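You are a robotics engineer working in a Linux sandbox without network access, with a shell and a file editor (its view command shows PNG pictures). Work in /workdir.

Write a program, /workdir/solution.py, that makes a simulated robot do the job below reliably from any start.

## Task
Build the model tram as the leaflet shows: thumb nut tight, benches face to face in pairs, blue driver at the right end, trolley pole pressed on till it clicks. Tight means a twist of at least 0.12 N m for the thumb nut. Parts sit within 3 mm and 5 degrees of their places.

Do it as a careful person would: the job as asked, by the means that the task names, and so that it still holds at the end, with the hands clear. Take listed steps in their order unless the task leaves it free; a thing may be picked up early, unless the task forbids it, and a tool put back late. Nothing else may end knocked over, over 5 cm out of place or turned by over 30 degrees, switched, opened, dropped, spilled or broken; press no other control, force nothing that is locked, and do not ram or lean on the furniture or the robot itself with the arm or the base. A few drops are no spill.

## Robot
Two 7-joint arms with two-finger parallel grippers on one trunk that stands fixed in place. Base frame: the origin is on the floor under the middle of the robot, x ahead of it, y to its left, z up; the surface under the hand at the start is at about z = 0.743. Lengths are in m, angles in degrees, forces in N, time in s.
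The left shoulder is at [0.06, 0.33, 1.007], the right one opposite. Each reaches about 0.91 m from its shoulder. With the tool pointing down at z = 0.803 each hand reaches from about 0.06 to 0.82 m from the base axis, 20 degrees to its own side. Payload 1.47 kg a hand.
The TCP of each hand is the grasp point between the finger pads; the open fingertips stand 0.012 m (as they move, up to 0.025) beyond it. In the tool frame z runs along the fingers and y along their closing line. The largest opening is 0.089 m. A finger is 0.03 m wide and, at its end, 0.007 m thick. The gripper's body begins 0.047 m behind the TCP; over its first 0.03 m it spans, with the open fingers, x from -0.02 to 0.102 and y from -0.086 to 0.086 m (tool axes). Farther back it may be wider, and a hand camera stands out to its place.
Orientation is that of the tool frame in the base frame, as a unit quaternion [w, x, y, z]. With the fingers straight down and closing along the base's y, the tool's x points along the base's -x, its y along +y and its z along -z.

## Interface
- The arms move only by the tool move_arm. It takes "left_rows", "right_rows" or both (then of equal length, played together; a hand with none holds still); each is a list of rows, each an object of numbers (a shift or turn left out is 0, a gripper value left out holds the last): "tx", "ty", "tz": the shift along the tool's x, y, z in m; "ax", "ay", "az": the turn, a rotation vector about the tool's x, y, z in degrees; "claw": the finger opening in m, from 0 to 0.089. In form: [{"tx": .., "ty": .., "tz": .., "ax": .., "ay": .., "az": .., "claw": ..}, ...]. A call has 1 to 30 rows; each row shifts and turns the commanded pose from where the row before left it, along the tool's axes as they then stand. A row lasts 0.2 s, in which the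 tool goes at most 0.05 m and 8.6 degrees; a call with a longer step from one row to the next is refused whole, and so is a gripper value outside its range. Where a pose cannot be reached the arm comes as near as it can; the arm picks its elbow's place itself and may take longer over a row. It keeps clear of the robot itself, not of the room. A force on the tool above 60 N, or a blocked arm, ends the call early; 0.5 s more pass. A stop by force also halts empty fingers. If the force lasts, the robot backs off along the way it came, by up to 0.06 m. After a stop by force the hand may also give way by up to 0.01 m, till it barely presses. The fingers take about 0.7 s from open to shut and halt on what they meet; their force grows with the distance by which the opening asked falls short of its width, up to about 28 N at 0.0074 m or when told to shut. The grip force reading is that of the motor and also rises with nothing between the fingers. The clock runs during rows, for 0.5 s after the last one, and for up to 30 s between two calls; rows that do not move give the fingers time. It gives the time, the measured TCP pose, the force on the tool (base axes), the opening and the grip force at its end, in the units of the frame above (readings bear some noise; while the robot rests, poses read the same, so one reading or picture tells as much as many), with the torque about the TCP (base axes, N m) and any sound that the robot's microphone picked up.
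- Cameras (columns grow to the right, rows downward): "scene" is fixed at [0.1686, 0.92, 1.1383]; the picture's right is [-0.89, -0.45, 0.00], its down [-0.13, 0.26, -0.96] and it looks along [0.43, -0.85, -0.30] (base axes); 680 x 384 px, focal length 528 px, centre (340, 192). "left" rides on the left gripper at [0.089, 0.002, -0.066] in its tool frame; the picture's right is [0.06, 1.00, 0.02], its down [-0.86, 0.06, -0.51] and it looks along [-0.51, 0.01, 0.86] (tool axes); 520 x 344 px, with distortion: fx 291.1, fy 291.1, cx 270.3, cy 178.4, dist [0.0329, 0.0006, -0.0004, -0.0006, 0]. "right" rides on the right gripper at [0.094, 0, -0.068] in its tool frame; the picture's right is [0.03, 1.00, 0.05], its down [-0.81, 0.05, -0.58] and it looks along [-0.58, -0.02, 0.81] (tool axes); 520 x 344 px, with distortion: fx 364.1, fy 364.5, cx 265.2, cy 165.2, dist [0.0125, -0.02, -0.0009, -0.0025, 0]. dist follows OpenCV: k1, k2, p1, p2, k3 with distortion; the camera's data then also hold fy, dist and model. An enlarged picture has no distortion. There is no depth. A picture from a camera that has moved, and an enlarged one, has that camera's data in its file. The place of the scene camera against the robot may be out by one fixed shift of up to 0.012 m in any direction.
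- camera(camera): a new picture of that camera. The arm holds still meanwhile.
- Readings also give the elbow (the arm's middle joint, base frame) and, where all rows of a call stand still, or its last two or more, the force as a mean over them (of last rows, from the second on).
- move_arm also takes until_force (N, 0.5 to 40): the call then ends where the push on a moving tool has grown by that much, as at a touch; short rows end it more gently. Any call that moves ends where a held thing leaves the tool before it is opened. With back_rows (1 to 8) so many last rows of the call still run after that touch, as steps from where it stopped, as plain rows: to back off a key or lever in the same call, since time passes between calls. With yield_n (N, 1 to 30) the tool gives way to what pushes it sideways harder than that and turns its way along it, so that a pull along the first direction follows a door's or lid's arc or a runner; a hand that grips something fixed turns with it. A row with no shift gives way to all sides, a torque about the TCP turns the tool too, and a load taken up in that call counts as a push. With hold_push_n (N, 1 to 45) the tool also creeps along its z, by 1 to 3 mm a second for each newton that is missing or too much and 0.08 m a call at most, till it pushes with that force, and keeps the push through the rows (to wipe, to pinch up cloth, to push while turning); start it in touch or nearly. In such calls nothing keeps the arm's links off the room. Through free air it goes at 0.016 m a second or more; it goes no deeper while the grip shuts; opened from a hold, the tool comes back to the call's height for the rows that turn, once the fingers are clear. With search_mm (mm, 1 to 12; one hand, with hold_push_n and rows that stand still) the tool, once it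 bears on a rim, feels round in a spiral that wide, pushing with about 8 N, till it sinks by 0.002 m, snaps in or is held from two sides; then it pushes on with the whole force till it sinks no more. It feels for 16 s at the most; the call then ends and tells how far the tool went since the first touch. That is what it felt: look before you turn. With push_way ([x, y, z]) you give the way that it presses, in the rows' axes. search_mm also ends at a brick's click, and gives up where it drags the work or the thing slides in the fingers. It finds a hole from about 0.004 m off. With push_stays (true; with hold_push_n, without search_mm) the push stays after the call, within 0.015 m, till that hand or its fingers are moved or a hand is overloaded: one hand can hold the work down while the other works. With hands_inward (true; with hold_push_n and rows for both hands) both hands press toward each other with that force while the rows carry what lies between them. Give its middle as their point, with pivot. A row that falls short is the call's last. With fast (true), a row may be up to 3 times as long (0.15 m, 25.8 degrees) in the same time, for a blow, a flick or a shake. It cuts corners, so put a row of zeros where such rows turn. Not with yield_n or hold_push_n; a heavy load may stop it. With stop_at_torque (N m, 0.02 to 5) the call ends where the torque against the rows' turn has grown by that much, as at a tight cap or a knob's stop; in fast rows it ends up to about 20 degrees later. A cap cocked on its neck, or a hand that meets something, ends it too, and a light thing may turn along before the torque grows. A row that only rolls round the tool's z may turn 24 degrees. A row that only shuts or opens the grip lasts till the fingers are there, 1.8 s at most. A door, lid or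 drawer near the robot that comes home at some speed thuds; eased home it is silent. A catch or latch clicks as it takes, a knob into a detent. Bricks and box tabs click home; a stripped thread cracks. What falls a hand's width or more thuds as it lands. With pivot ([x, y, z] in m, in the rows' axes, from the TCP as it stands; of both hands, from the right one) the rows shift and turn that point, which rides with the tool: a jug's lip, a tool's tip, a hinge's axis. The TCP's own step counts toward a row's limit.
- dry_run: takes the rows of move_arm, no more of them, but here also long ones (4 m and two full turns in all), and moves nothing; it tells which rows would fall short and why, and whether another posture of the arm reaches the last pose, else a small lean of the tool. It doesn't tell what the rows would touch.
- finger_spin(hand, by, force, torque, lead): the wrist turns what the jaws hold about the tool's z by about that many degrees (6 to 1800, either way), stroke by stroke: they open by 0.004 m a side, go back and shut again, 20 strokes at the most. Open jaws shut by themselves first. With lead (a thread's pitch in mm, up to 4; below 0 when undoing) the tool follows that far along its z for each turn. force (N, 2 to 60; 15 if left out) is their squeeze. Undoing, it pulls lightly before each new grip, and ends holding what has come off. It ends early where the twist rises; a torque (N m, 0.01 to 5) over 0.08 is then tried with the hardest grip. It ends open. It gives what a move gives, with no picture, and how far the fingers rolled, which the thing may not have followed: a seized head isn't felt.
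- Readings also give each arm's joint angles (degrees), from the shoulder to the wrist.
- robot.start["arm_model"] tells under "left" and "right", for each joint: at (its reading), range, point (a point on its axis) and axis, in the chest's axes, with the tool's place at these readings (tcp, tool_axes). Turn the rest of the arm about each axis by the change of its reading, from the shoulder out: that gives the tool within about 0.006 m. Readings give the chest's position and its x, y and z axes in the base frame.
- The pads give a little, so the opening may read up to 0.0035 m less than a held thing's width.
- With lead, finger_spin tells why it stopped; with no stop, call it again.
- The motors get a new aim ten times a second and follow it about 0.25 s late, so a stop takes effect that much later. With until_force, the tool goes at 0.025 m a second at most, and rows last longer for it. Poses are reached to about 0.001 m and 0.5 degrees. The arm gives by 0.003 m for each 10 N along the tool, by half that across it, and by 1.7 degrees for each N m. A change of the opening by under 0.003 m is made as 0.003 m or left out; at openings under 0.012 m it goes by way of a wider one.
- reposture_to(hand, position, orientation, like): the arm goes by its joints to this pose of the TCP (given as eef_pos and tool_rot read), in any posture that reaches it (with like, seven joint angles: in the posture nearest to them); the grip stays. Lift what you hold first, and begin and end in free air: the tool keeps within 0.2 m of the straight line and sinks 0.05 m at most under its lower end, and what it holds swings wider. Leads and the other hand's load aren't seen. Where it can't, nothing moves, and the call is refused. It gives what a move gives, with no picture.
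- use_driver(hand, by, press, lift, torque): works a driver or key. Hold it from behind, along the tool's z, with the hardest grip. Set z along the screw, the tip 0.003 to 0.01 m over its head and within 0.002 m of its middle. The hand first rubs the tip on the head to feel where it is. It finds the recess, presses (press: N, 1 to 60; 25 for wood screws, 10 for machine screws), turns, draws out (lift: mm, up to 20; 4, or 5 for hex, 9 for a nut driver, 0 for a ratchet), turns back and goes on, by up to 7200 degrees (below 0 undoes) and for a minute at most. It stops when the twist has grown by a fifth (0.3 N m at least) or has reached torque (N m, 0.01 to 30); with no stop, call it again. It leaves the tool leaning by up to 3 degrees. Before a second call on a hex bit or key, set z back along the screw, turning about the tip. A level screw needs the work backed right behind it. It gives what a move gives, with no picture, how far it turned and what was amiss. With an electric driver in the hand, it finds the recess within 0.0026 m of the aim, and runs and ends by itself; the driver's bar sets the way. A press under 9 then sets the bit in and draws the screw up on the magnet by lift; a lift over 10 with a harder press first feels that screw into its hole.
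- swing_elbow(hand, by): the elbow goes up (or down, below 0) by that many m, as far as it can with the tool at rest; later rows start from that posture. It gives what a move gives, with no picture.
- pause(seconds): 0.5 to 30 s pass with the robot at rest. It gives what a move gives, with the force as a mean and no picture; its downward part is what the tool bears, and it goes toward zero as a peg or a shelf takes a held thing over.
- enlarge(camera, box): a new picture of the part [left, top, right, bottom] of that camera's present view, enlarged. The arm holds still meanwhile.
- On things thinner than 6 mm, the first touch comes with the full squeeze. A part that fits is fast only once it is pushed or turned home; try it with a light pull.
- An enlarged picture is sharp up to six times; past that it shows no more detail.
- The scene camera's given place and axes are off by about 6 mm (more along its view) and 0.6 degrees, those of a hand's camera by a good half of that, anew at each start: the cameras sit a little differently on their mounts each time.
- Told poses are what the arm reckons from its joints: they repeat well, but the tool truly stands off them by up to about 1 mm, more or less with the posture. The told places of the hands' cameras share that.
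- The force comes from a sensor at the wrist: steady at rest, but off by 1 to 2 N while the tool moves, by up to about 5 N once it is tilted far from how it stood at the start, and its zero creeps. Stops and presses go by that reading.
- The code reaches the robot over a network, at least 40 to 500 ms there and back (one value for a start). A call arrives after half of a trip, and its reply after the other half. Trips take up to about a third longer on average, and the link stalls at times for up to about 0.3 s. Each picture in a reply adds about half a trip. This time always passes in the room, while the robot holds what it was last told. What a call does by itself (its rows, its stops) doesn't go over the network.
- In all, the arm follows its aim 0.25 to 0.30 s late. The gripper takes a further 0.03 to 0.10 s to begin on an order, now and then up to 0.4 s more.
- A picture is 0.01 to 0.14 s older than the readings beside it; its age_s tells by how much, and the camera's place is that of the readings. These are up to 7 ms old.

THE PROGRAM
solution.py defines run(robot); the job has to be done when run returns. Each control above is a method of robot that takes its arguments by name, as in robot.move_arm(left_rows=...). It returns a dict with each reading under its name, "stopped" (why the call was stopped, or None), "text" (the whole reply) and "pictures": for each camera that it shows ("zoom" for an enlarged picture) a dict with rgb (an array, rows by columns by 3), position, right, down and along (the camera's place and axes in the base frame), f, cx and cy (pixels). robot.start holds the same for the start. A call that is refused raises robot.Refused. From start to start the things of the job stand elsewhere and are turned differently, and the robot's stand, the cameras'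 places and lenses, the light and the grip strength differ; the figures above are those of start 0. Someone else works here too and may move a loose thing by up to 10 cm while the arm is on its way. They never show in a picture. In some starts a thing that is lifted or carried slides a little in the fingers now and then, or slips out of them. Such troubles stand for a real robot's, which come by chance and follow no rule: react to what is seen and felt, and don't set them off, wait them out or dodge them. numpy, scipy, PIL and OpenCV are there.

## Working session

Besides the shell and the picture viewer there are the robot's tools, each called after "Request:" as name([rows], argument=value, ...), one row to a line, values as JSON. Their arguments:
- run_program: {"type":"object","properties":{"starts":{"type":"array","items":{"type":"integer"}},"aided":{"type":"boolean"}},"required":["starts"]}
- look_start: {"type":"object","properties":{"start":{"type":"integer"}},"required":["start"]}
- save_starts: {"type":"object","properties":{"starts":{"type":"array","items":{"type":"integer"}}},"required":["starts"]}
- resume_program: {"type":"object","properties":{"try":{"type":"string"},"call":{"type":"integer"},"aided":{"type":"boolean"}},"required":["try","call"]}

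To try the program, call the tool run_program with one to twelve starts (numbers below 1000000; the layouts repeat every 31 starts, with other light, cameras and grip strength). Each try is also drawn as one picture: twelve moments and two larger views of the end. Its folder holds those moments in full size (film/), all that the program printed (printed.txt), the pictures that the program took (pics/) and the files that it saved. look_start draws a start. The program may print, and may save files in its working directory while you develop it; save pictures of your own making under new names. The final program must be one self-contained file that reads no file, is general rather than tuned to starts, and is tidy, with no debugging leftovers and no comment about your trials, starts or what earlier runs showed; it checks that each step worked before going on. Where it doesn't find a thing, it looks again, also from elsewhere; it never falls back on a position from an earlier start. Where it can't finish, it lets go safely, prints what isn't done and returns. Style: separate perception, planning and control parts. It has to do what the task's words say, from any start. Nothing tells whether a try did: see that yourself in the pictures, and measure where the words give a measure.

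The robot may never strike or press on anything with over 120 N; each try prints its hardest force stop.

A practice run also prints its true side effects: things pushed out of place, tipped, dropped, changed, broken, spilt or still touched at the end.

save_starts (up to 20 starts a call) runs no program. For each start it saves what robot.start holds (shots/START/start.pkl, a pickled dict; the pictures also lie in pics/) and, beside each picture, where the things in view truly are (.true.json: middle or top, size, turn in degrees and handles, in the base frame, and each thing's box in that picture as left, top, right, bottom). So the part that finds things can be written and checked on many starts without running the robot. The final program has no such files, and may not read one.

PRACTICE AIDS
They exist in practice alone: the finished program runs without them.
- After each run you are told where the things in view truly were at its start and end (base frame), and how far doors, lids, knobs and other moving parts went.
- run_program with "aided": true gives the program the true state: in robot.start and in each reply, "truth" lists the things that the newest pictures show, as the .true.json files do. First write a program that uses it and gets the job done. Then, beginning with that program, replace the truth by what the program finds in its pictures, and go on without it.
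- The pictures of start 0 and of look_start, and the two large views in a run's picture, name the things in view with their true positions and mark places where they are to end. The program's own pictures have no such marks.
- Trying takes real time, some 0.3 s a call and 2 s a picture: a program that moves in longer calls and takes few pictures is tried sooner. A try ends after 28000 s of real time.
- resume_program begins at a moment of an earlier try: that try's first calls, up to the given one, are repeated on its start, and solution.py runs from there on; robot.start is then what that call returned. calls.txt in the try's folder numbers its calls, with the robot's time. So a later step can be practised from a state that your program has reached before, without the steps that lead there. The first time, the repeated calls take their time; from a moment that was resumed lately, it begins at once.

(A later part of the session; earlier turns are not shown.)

View /workdir/dev/v/a.png

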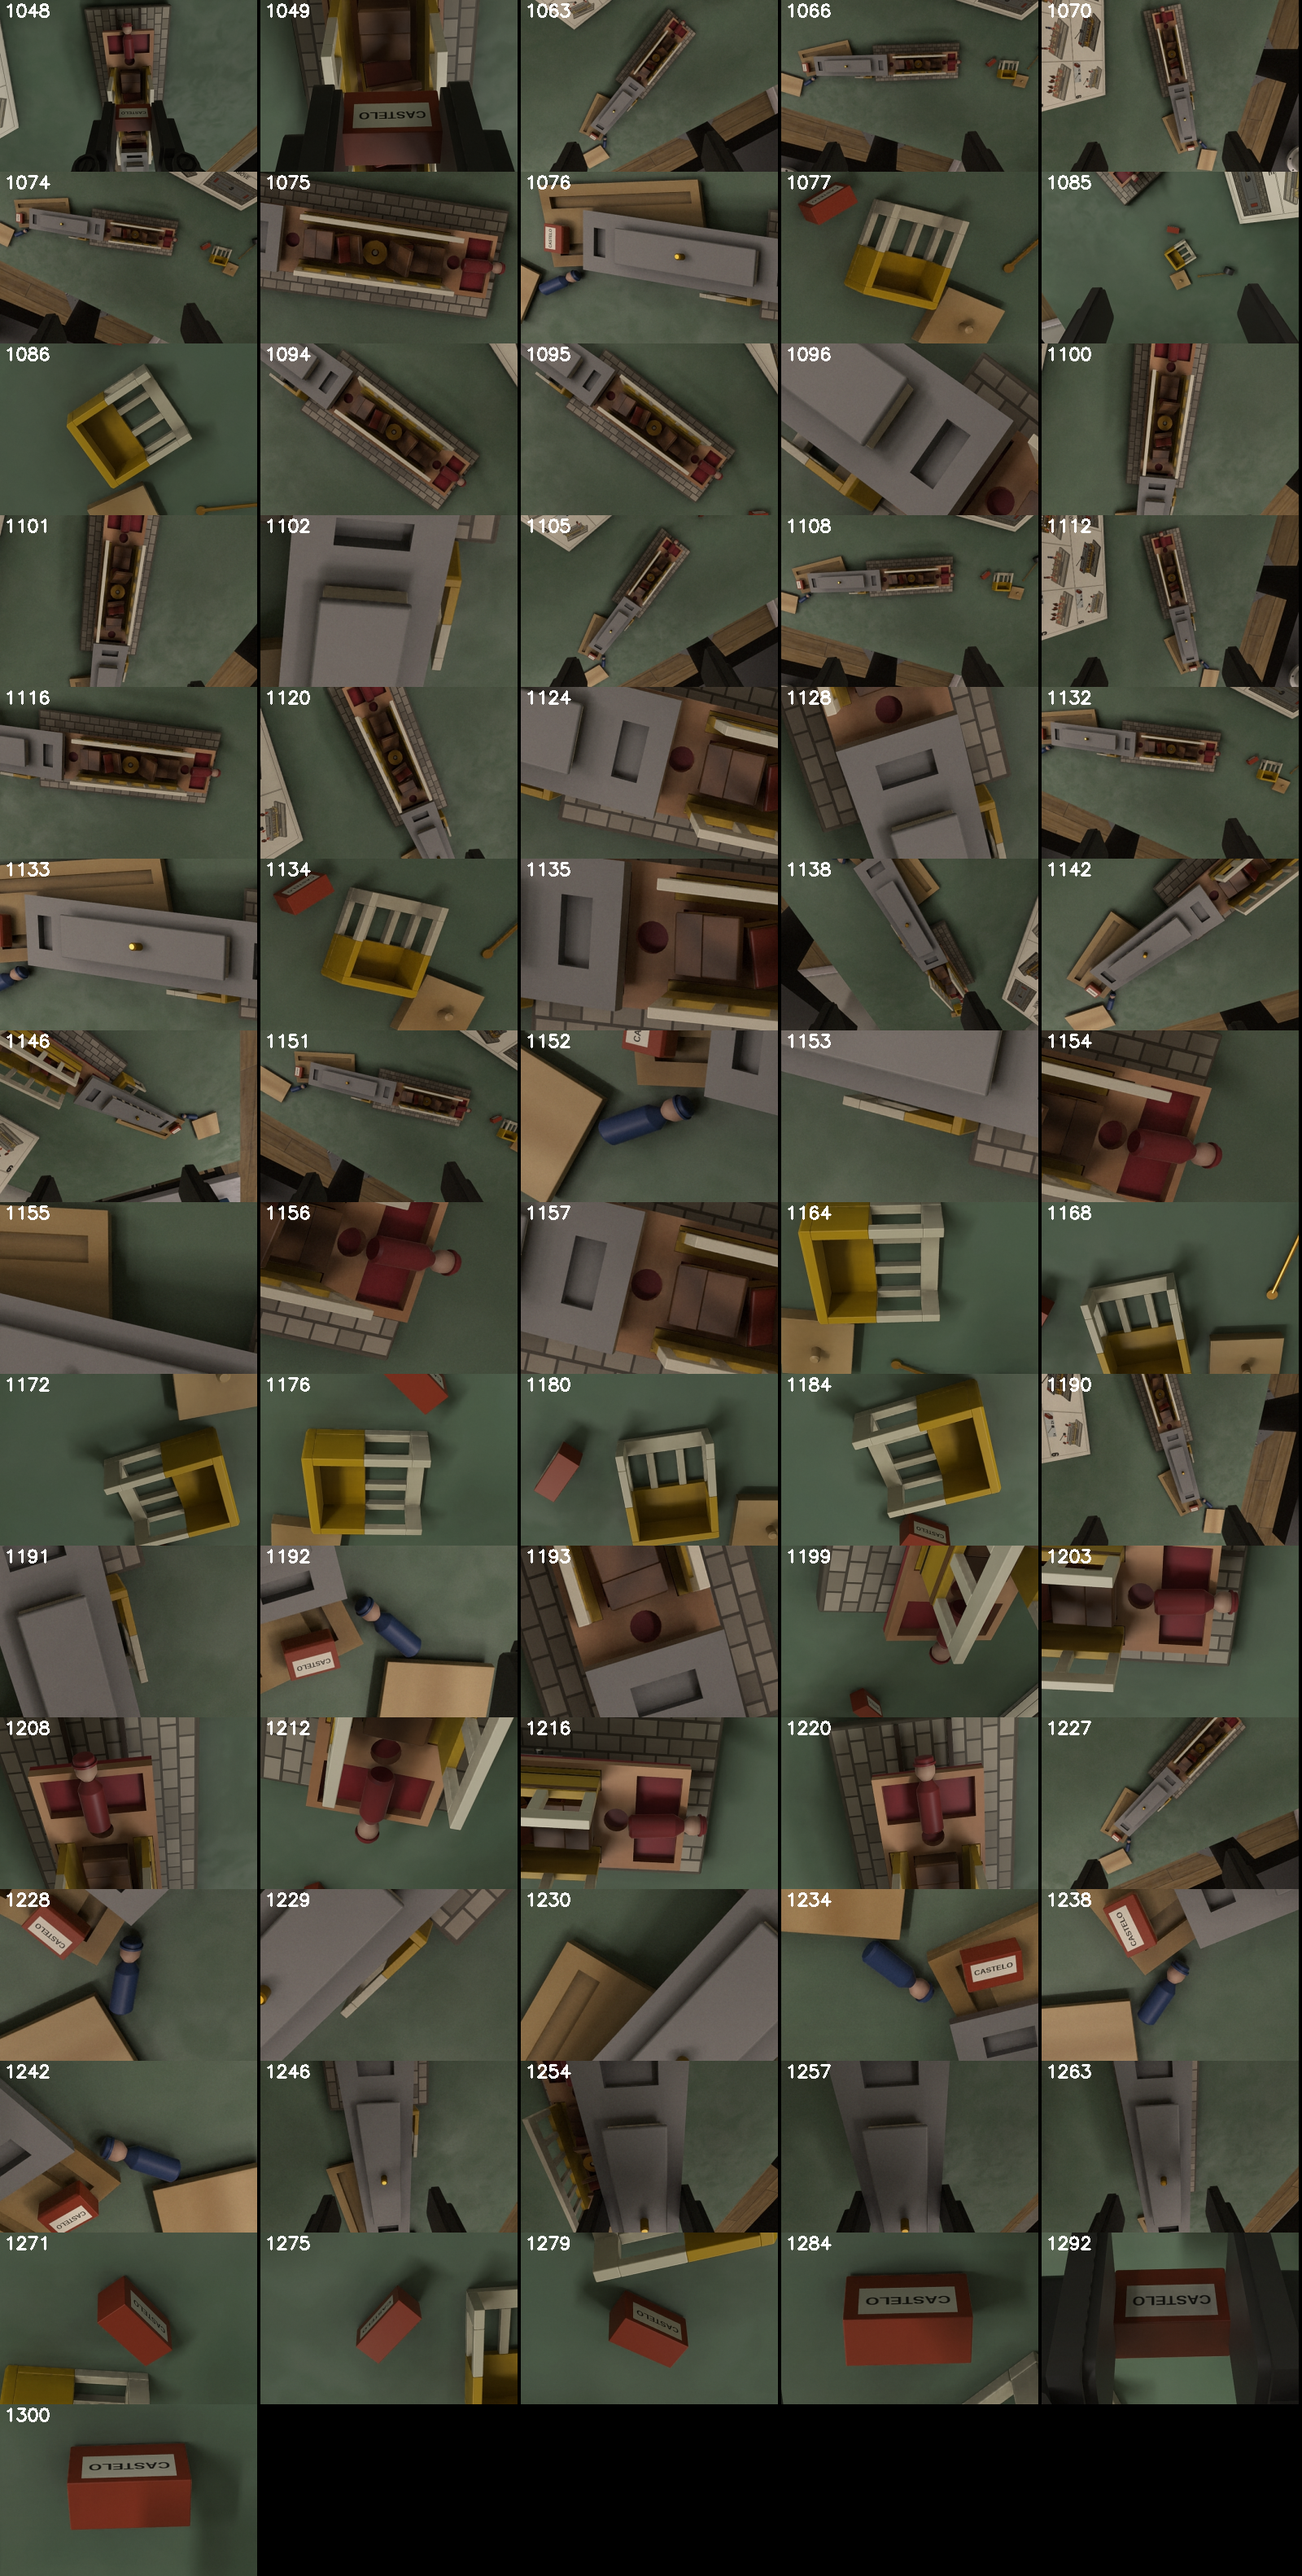

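```bash
cd /workdir && python3 dev/build.py dev/log.py && cat src/h_eyes.py
```

```text
3414 lines


# ======================================================================================
# Control: looking at things
# ======================================================================================

class Eyes:
    """Carries the hand cameras to where they are needed and keeps the world up to date."""
    STATIONS = ((60, 90, 15), (290, -90, 22), (500, -90, 5))
    MORE_STATIONS = ((560, -60, 0), (400, 60, 25), (170, -60, 25), (0, 45, 15))
    CALIBRATION_VIEWS = ((115, 25), (70, -12), (20, 30), (-20, -12), (-70, 30), (-115, -5))

    def __init__(self, rig, world):
        self.rig, self.world, self.table = rig, world, world.table
        self.doubted, self.refuted = set(), []

    def _tour(self, sides, stations):
        """Takes each arm to high places over its half of the table, and yields it at each."""
        for side, (y, yaw, tilt) in itertools.product(sides, stations):
            arm, outward = self.rig.use(side), SIDES[side]
            arm.open_wide()
            with contextlib.suppress(Setback):
                self.rig.reach_any(arm, (viewpoint(arm.mount, np.array([620, outward * (y - inward), self.table.level]),
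                                                   490, attitude(outward * yaw, tilt, 17), 0)
                                         for inward in (0, 60, 120)))
                yield arm

    def _circle(self, target, distance, angles, screens=()):
        """Takes the nearer arm around a target, and yields it at each pair of roll and tilt."""
        for around, tilt in angles:
            arm = self.rig.nearest(target)
            arm.open_wide()
            self._look_at(arm, target, distance, heading(target - shoulder(arm.side)) + around, tilt, screens)
            yield arm

    def _look_at(self, arm, target, distance, yaw, tilt, screens=()):
        self.rig.reach_any(arm, viewpoints(self.world.terrain(), arm, target, distance, yaw, tilt, screens))

    def get_bearings(self):
        """Finds the table's outline and height, and calibrates both cameras on the tram's floor."""
        self.table.shots, views, sightings = [], {side: [] for side in SIDES}, []
        for arm in self._tour(SIDES, self.STATIONS):
            arm.correction = np.eye(4)
            evidence = Evidence(arm.picture(), [])
            views[arm.side].append(evidence.view)
            self.table.add(evidence)
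            sightings += [Sighting([evidence], body, AT_ANY_LEVEL) for blob in evidence.blobs()
                          for _, body in guesses(evidence, blob, ['floor'], [self.table.level])[:1]]
        floor = max(sightings, key=lambda sighting: sighting.score + 0.3 * min(0.7, sighting.shown), default=None)
        if not floor or floor.score < 0.62:
            raise Setback("the tram's floor was not seen")
        self.table.outline()
        levels = [self._calibrate(self.rig.use(side), floor.body) for side in reversed(SIDES)]
        for side, arm in self.rig.arms.items():
            for view in views[side]:
                view.pose = view.pose @ arm.correction
        self.table.level = np.mean(levels)
        self.table.outline()

    def _calibrate(self, arm, floor):
        """Corrects an arm's camera from views all around the floor, and returns the height that it lies at."""
        fits = []
        for roll, tilt in self.CALIBRATION_VIEWS:
            yaw = heading(floor.middle - shoulder(arm.side)) + SIDES[arm.side] * roll
            self._look_at(arm, floor.middle, 230 + 4 * max(0, 10 - tilt), yaw, tilt)
            view = arm.picture(floor.hull)
            rough = Fit(floor, [view], freedom=AT_ANY_LEVEL, reach=14)
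            fits.append(Fit(rough.body, [view], freedom=ANY_POSE, reach=2))
            floor = rough.body if fits[-1].quality > 0.6 else floor
        fits = [fit for fit in fits if fit.quality > 0.6]
        if len(fits) < 5:
            raise Setback(f'the {arm.side} camera could not be calibrated')
        arm.correction, pose = calibrate(fits)
        return pose[2, 3]

    def survey(self):
        """Looks over the table, from more places while anything is missing."""
        for arm in self._grand_tour():
            self.scan(arm)
            if not any(map(self.world.is_short_of, COUNTS)):
                return

    def _grand_tour(self):
        return itertools.chain(self._tour(SIDES, self.STATIONS), self._tour(SIDES, self.MORE_STATIONS))

    def search_everywhere(self, kind):
        """Looks all over the table for a missing part, then closely at whatever may be it or hide it."""
        world = self.world
        for surplus in (name for name in COUNTS if len(world.of_kind(name)) > world.left_to_build(name)):
            world.distrust(world.of_kind(surplus))
        self.search(kind)
        spots = [body.middle + 8 * Z for body in world.loose if body.kind in FIXTURES]
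        if 'floor' in world.model:
            spots += list(apply(world.model['floor'].pose,
                                [(x, y, 15 - abs(y)) for y in (0, -40, 40) for x in (-75, 0, 75)]))
        for spot in spots:
            if not world.of_kind(kind):
                self._follow_up(kind, spot, 40)

    def search(self, kind, point=None):
        """Looks around a point, or else from all stations, for a missing part that may lie any way and on anything."""
        world, leads, followed = self.world, [], []
        self.doubted.add(kind)
        if point is not None:
            point = np.r_[point[:2], world.terrain().height(point) + 12]
            leads.append((0.3, point))
        for arm in self._grand_tour() if point is None else self._circle(point, 350, ((60, 15), (-60, 15), (0, 15))):
            evidence = self.scan(arm)
            leads += clues(evidence, kind, self.table) if world.is_short_of(kind) else []
            new = (spot for strength, spot in sorted(leads, key=lambda lead: -lead[0]) if strength > 0.2
                   and all(norm(spot - old) > 15 + SHAPES[kind].radius / 4 for old in followed))
            for spot in itertools.islice(new, 2):
                if world.is_short_of(kind):
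                    followed.append(spot)
                    self._follow_up(kind, spot)
            if not world.is_short_of(kind) or point is None and world.of_kind(kind):
                return

    def _follow_up(self, kind, spot, spread=15):
        body = self._pin_down(kind, spot, spread + SHAPES[kind].radius / 2)
        if body:
            body.examined = kind not in MARKS
            self.world.note(body)

    def _pin_down(self, kind, spot, spread, supposed=None):
        """Looks at a spot from three sides, and returns the part that lies there in whatever way, or None."""
        world, level, radius = self.world, self.table.level, SHAPES[kind].radius
        around = spot + (radius + spread + 8) * np.vstack([np.eye(3), -np.eye(3)])
        evidences = [Evidence(arm.picture(around), world.known(supposed))
                     for arm in self._circle(spot, 200 + radius, ((100, -15), (0, 0), (-100, -15)),
                                             world.model.values())]
        guessed = likely_poses(evidences, kind, spot, spread, level) + ([supposed.pose] if supposed else [])
        guessed += [place for place in world.free_places(kind) if norm(place[:2, 3] - spot[:2]) < spread + 10]
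        body = find_in_any_pose(evidences, kind, guessed, level)
        ground = Terrain(self.table, [*world.loose, *world.model.values()])
        is_borne = body and ground.above(apply(body.pose, body.shape.skin), 8) < 6
        return body.at(at_rest(body, level)) if is_borne else None

    def scan(self, arm):
        """Takes in all that a camera sees from where it is, and returns the evidence of its wide view."""
        world, level = self.world, self.table.level
        wide = Evidence(arm.picture(), world.known())
        world.loose = [body for body in world.loose if not wide.denies(body)]
        kinds = [kind for kind in COUNTS if world.left_to_build(kind)]
        wide.explain(world.known())
        for blob in wide.blobs():
            spot = wide.view.on_level(blob.mean(0), level)
            if not wide.is_worth_a_look(blob, spot) or self.table.edge_gap(spot) < 0:
                continue
            corners = wide.view.on_level([blob.min(0) - 10, blob.max(0) + 10], level)
            close = Evidence(arm.picture(corners), world.known())
            for body in recognise(close, kinds, level):
                if (world.is_short_of(body.kind) or not self.doubted) and not any(map(body.is_same, self.refuted)):
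                    world.note(body)
            wide.explain(world.known())
            if wide.covered[blob[:, 1], blob[:, 0]].mean() < 0.2 \
                    and any(close.sharpness(b) > 0.4 for b in close.main_blobs()):
                world.note(stray(wide.view, blob, level))
        return wide

    def doubt(self, body):
        self.doubted.add(body.kind)
        body.examined = False

    def examine(self, body):
        """Looks closer where needed: at how a part that may have fallen lies, at a mark, or into the rack."""
        if body.examined:
            return
        if body.kind in (*self.doubted, 'pole'):
            found = self._pin_down(body.kind, body.middle, 12, body)
            if not found:
                self.refuted.append(body)
                self._give_up_on(body)
            body.pose = found.pose
        if body.kind in MARKS:
            self._read_mark(body)
        if body.kind == 'rack':
            self._check_slots(body)
        body.examined = True

    def _give_up_on(self, body):
        self.world.forget(body)
        raise Lost(f'the {body.kind} is not where it was', body.kind, body.middle)

    def _fit_or_forget(self, body, views, freedom, reach):
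        others = self.world.known(body)
        fit = likelier(Fit(body, views, others, freedom, 2), Fit(body, views, others, freedom, reach), 0.04)
        paints, _ = Evidence(views[-1], others).rate(fit.body)
        if fit.quality + paints < 1.15 or fit.quality < (0.45 if body.kind in self.doubted else 0.55):
            self._give_up_on(body)
        return fit.pose

    def _read_mark(self, body):
        arm = self.rig.nearest(body.middle)
        arm.open_wide()
        outward = heading(body.middle - shoulder(arm.side))
        for face in sorted(ENDS, key=lambda face: abs(abs(wrap(heading(face * body.pose[:3, 1]) - outward)) - 110)):
            self._look_at(arm, apply(body.pose, face * body.shape.high * Y), 240, heading(face * body.pose[:3, 1]), 0)
            view, others = arm.picture(body.surroundings(6)), self.world.known(body)
            body.pose = self._fit_or_forget(body, [view], RESTING, 5)
            front, back = sorted((body.pose, body.pose @ ABOUT_FACE[body.kind]),
                                 key=lambda p: apply(inv(p), view.eye)[1])
            strength = mark_strength(view, body.at(front), others)
            if strength is not None:
                body.pose = Fit(body.at(front if strength > 0.3 else back), [view], others, RESTING, 2).pose
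                return
        raise Setback(f'the front of the {body.kind} cannot be seen')

    def _check_slots(self, rack):
        arm = self.rig.nearest(rack.middle)
        arm.open_wide()
        outward = heading(rack.middle - shoulder(arm.side))
        self._look_at(arm, rack.middle, 260, outward + wrap(2 * (heading(rack.pose[:, 1]) - outward)) / 2, 0)
        self.world.forget(rack)
        evidence = Evidence(arm.picture(rack.surroundings(55)), self.world.known())
        best = max((Sighting([evidence], Body('rack', rack.pose, shape), reach=7)
                    for shape in VARIANTS['rack'] + VARIANTS['full rack']), key=lambda sighting: sighting.score)
        for body in best.body.members() if best.is_sound else ():
            body.examined = body.kind == 'rack'
            self.world.note(body)

    def locate(self, arm, body):
        """Finds the exact pose of a loose body in front of the hand."""
        looks_round = body.kind in FIGURES and abs(body.pose[2, 2]) > 0.9
        freedom = RESTING * (1, 1, 1, 1, 1, 0.001 if looks_round else 1)
        body.pose = self._fit_or_forget(body, [arm.picture(body.surroundings(10))], freedom, 7)

    def find_model(self):
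        """Looks for the model from high above, in case that it was moved."""
        self.world.ground_model()
        model, others = self.world.assembly('plinth', True)
        for arm in self._circle(model.middle, 420, ((0, 15), (50, 15), (-50, 15))):
            sighting = find_again(Evidence(arm.picture(), others), model)
            if sighting.is_sound:
                self.world.move_model(self.world.model['plinth'], sighting.body.pose)
                return
        raise Stuck('the model cannot be found', 'plinth')

    def check_load(self, arm, views, freedom=IN_FINGERS):
        """Finds how the held part sits in the fingers; it may have slid."""
        held, others, axes = arm.carried, self.world.known(), arm.pose[:3, :3]
        best = likelier(Fit(held, views, others, freedom, 2, axes), Fit(held, views, others, SLIDING, 10, axes), 0.08)
        if best.quality < 0.35 or not arm.holds():
            raise Setback(f'the {held.kind} does not sit right in the fingers')
        arm.load.pose = inv(arm.pose) @ best.pose

    def line_up(self, arm, seat, first):
        """Finds, in the same pictures, the held part and what it goes on."""
        if first:
            self.world.ground_model()
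        (base, others), held = self.world.assembly(seat.base), arm.carried
        views = [arm.picture()]
        if held.shape.radius < 50:
            views.append(arm.picture(np.vstack([held.hull, held.at(self.world.place_of(seat)).surroundings(8)])))
        self.check_load(arm, views)
        fit = Fit(base, views, [*others, arm.carried], *((NUDGED, 6) if first else (UNMOVED, 1.5)))
        if first and fit.quality < 0.55:
            raise Lost('the model is not where it was', 'plinth', base.middle)
        if first or fit.quality > 0.55 and seat.kind != 'pole':
            self.world.move_model(self.world.model[seat.base], fit.pose)
        if seat.kind == 'pole':
            arm.load.pose = inv(arm.pose) @ swivelled(views[-1], arm.carried)
            self._find_pin(views[-1], arm.carried, 6 if first else 1)

    def _find_pin(self, view, pole, reach):
        """Shifts the model to where the roof's pin shows; the roof's grey edges are easily mistaken for shadows."""
        roof = self.world.model['roof']
        bare = Body('roof', roof.pose, Shape([solid for solid in roof.shape.solids if solid is not ROOF_PIN]))
        fit = Fit(Body('roof', roof.pose, Shape([ROOF_PIN])), [view], [bare, pole], SHIFTED, reach)
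        if fit.quality > 0.7 and fit.count > 25:
            self.world.move_model(roof, fit.pose)

    def floor_skew(self, arm, helper):
        """Finds the floor and the plinth each by itself; returns the angle between them, zero if it does not show."""
        world, view = self.world, arm.picture()
        floor, plinth = (Fit(world.model[name], [view], [*world.known(world.model[name]), helper.hand], NUDGED, 6)
                         for name in ('floor', 'plinth'))
        if min(floor.quality, plinth.quality) < 0.6:
            return 0.0
        world.move_model(world.model['floor'], floor.pose)
        world.model['plinth'].pose = shift(*(floor.pose - plinth.pose)[:2, 3]) @ plinth.pose
        return wrap(heading(floor.pose[:, 0]) - heading(plinth.pose[:, 0]))

    def check_heading(self, arm, seat):
        """Makes sure that the pole points along the roof; once it has clicked, it no longer turns."""
        pole = self.world.model[seat.name]
        view = arm.picture(pole.surroundings(15))
        fit = Fit(pole.at(shift(z=LOOSE_HEIGHTS['pole']) @ pole.pose), [view], self.world.known(pole), SEATED, 2)
        pose = swivelled(view, fit.body)
        if fit.quality > 0.5 and abs(gap(pose, pole.pose)[5]) > 2.2:
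            self.world.loosen(seat).pose = pose
            raise Changed(f'the {seat.name} points aside')

    def check_seated(self, arm, seat):
        """Makes sure that a part which was let go sits in its place."""
        part = self.world.model[seat.name]
        if not self._is_seated(seat, [arm.picture(part.surroundings(20))]):
            self.find_model()
            if not self._is_seated_after_all(seat):
                del self.world.model[seat.name]
                raise Lost(f'the {seat.name} does not sit in its place', seat.kind, part.middle)

    def inspect_model(self):
        """Looks at the parts in doubt; strikes those that have left their seats from the model, and returns them."""
        world, whole = self.world, []
        views = {seat: [] for seat in world.unchecked if seat.name in world.model}
        if views:
            world.ground_model()
            model, others = world.assembly('plinth', True)
            for arm in self._circle(model.middle, 290, ((90, 22), (-30, 8))):
                whole.append(arm.picture(model.hull))
                for seat in views:
                    views[seat].append(arm.picture(world.model[seat.name].surroundings(12)))
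            world.move_model(world.model['plinth'], Fit(model, whole, others, NUDGED, 6).pose)
        doubtful = [seat for seat in views if self._is_amiss(world.model[seat.name], views[seat])]
        if doubtful:
            self.find_model()
        gone = [seat for seat in doubtful if not self._is_seated_after_all(seat)]
        world.unchecked = []
        return [world.model.pop(seat.name) for seat in gone]

    def _is_amiss(self, part, views):
        return not all(is_hidden(view, part, self.world.known(part)) for view in views) and not self._sits(part, views)

    def _is_seated_after_all(self, seat):
        part = self.world.model[seat.name]
        return self._is_seated(seat, [arm.picture(part.surroundings(20))
                                      for arm in self._circle(part.middle, 230, ((60, 10), (-60, 10)))])

    def _is_seated(self, seat, views):
        world, part = self.world, self.world.model[seat.name]
        world.ground_model()
        base, others = world.assembly(seat.base, but=part)
        below = Fit(base, views, others, NUDGED, 4)
        if below.quality > 0.5 and below.count > 80:
            world.move_model(world.model[seat.base], below.pose)
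        fit = self._sits(part, views)
        if fit:
            part.pose = shift(*fit.pose[:2, 3], part.pose[2, 3]) @ turn(Z * (heading(fit.pose[:, 1]) - 90))
        return bool(fit)

    def _sits(self, part, views):
        """The fit of a part of the model if views show it where it belongs, else None."""
        others = self.world.known(part)
        snug, free = Fit(part, views, others, SEATED, 2), Fit(part, views, others, LET_GO, 5)
        fit = likelier(snug, free, 0.15)
        is_sound = fit.quality > 0.5 and fit.quality_along(part.pose[:3, 0]) > 0.42
        is_level = abs(free.pose[2, 0]) * part.shape.high[0] < 1.5
        return fit if is_sound and is_level and sits_at(fit.body, part.pose) else None
```

Request:
run_program(starts=[219,218,214], aided=true)

```text
start 219: the program ran to its end; ended at 1546 s after 998 calls; force stops 0; side effects: none; picture: runs/071_start219/film.png
truly, at the start (base frame, m): cobbled plinth middle [0.646, 0.052, 0.768], turned 126.0 degrees; wheelset middle [0.346, 0.359, 0.747], turned -34.0 degrees; wheelset middle [0.528, -0.208, 0.747], turned -83.0 degrees; tram truck middle [0.381, 0.205, 0.749], turned 96.0 degrees; tram floor middle [0.469, -0.01, 0.74], turned -92.0 degrees; tram bench middle [0.616, -0.132, 0.751], turned -180.0 degrees; tram bench middle [0.442, -0.297, 0.751], turned -147.0 degrees; tram bench middle [0.73, -0.196, 0.751], turned -140.0 degrees; tram bench middle [0.462, -0.441, 0.751], turned -156.0 degrees; driver figure middle [0.462, -0.166, 0.756], turned 82.0 degrees; passenger figure middle [0.416, -0.332, 0.756], turned 112.0 degrees; tram side middle [0.515, 0.268, 0.768], turned -59.0 degrees; tram side middle [0.552, 0.291, 0.768], turned 121.0 degrees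; tram cab middle [0.385, -0.492, 0.764], turned 170.0 degrees; tram cab middle [0.651, -0.19, 0.764], turned 149.0 degrees; tram roof middle [0.779, 0.364, 0.752], turned -63.0 degrees
truly, at the end (base frame, m): cobbled plinth middle [0.601, 0.038, 0.768], turned 110.0 degrees; wheelset middle [0.612, 0.008, 0.764], turned -71.0 degrees; tram truck middle [0.602, 0.038, 0.773], turned -71.0 degrees; tram floor middle [0.602, 0.038, 0.784], turned -71.0 degrees; tram bench middle [0.61, 0.016, 0.798], turned -71.0 degrees; tram bench middle [0.62, -0.012, 0.798], turned 109.0 degrees; tram bench middle [0.585, 0.089, 0.798], turned -71.0 degrees; driver figure middle [0.578, 0.107, 0.803], turned -163.0 degrees; passenger figure middle [0.626, -0.031, 0.803], turned 36.0 degrees; tram side middle [0.583, 0.031, 0.811], turned -71.0 degrees; tram side middle [0.622, 0.045, 0.811], turned 109.0 degrees; tram cab middle [0.634, -0.052, 0.811], turned -71.0 degrees; tram cab middle [0.571, 0.128, 0.811], turned 109.0 degrees; tram roof middle [0.602, 0.039, 0.849], turned 109.0 degrees; destination box middle [0.633, -0.05, 0.85], turned 109.0 degrees; destination box middle [0.571, 0.127, 0.85], turned 109.0 degrees
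Setback: the left cab slid too far in the fingers
The tram is built.

start 218: the program ran to its end; ended at 1653 s after 958 calls; force stops 0; side effects: none; picture: runs/071_start218/film.png
truly, at the start (base frame, m): cobbled plinth middle [0.738, -0.174, 0.767], turned -98.0 degrees; wheelset middle [0.707, -0.585, 0.746], turned 94.0 degrees; wheelset middle [0.704, 0.384, 0.746], turned -79.0 degrees; tram truck middle [0.556, 0.065, 0.748], turned 177.0 degrees; tram floor middle [0.577, -0.11, 0.739], turned -89.0 degrees; tram bench middle [0.502, -0.304, 0.75], turned 2.0 degrees; tram bench middle [0.545, -0.32, 0.75], turned 129.0 degrees; tram bench middle [0.55, -0.463, 0.75], turned 143.0 degrees; tram bench middle [0.505, -0.458, 0.75], turned 151.0 degrees; driver figure middle [0.675, -0.342, 0.755], turned 127.0 degrees; passenger figure middle [0.481, -0.347, 0.755], turned -70.0 degrees; tram side middle [0.673, 0.178, 0.767], turned -97.0 degrees; tram side middle [0.717, 0.173, 0.767], turned 83.0 degrees; tram cab middle [0.618, -0.364, 0.763], turned -86.0 degrees; tram cab middle [0.562, -0.544, 0.763], turned 121.0 degrees; tram roof middle [0.882, 0.251, 0.751], turned 148.0 degrees
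truly, at the end (base frame, m): cobbled plinth middle [0.56, -0.121, 0.767], turned -99.0 degrees; wheelset middle [0.565, -0.089, 0.763], turned 81.0 degrees; tram truck middle [0.561, -0.121, 0.772], turned 82.0 degrees; tram floor middle [0.561, -0.121, 0.783], turned -98.0 degrees; tram bench middle [0.554, -0.174, 0.797], turned 82.0 degrees; tram bench middle [0.564, -0.097, 0.797], turned 82.0 degrees; tram bench middle [0.557, -0.144, 0.797], turned -98.0 degrees; tram bench middle [0.568, -0.068, 0.797], turned -98.0 degrees; driver figure middle [0.551, -0.194, 0.802], turned -1.0 degrees; tram side middle [0.54, -0.118, 0.81], turned -98.0 degrees; tram side middle [0.582, -0.124, 0.81], turned 82.0 degrees; tram cab middle [0.548, -0.215, 0.81], turned -98.0 degrees; tram cab middle [0.574, -0.027, 0.81], turned 82.0 degrees; tram roof middle [0.561, -0.121, 0.848], turned 82.0 degrees; destination box middle [0.549, -0.214, 0.849], turned 82.0 degrees; destination box middle [0.574, -0.027, 0.849], turned -98.0 degrees
Setback: the nut lies a little differently
Setback: the fingers did not close on the pole
The tram is built.

start 214: the program ran to its end; ended at 2138 s after 1242 calls; force stops 0; side effects: none; picture: runs/071_start214/film.png
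truly, at the start (base frame, m): cobbled plinth middle [0.678, 0.186, 0.773], turned 95.0 degrees; wheelset middle [0.526, 0.024, 0.752], turned -2.0 degrees; wheelset middle [0.596, 0.346, 0.752], turned -31.0 degrees; tram truck middle [0.428, 0.692, 0.754], turned 168.0 degrees; tram floor middle [0.456, 0.187, 0.745], turned -75.0 degrees; tram bench middle [0.565, 0.638, 0.756], turned 32.0 degrees; tram bench middle [0.674, 0.002, 0.756], turned 134.0 degrees; tram bench middle [0.593, -0.168, 0.756], turned -95.0 degrees; tram bench middle [0.641, -0.031, 0.756], turned -70.0 degrees; driver figure middle [0.663, -0.067, 0.761], turned -131.0 degrees; passenger figure middle [0.692, -0.298, 0.761], turned -42.0 degrees; tram side middle [0.53, 0.489, 0.773], turned -82.0 degrees; tram side middle [0.574, 0.494, 0.773], turned 98.0 degrees; tram cab middle [0.564, 0.11, 0.769], turned -87.0 degrees; tram cab middle [0.738, -0.04, 0.769], turned -92.0 degrees; tram roof middle [0.809, 0.523, 0.757], turned -74.0 degrees
truly, at the end (base frame, m): cobbled plinth middle [0.519, 0.078, 0.773], turned 96.0 degrees; wheelset middle [0.522, 0.046, 0.769], turned 96.0 degrees; wheelset middle [0.516, 0.11, 0.769], turned 96.0 degrees; tram truck middle [0.519, 0.078, 0.778], turned 96.0 degrees; tram floor middle [0.519, 0.077, 0.789], turned -84.0 degrees; tram bench middle [0.522, 0.053, 0.803], turned -84.0 degrees; tram bench middle [0.518, 0.102, 0.803], turned 96.0 degrees; tram bench middle [0.525, 0.024, 0.803], turned 96.0 degrees; tram bench middle [0.515, 0.131, 0.803], turned -84.0 degrees; driver figure middle [0.513, 0.152, 0.808], turned -46.0 degrees; tram side middle [0.499, 0.075, 0.816], turned -84.0 degrees; tram side middle [0.541, 0.079, 0.816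], turned 96.0 degrees; tram cab middle [0.511, 0.172, 0.816], turned 96.0 degrees; tram cab middle [0.529, -0.017, 0.816], turned -84.0 degrees; tram roof middle [0.52, 0.078, 0.854], turned -84.0 degrees; destination box middle [0.529, -0.015, 0.855], turned 96.0 degrees
Setback: the passenger does not sit in its place
The tram is built.
```

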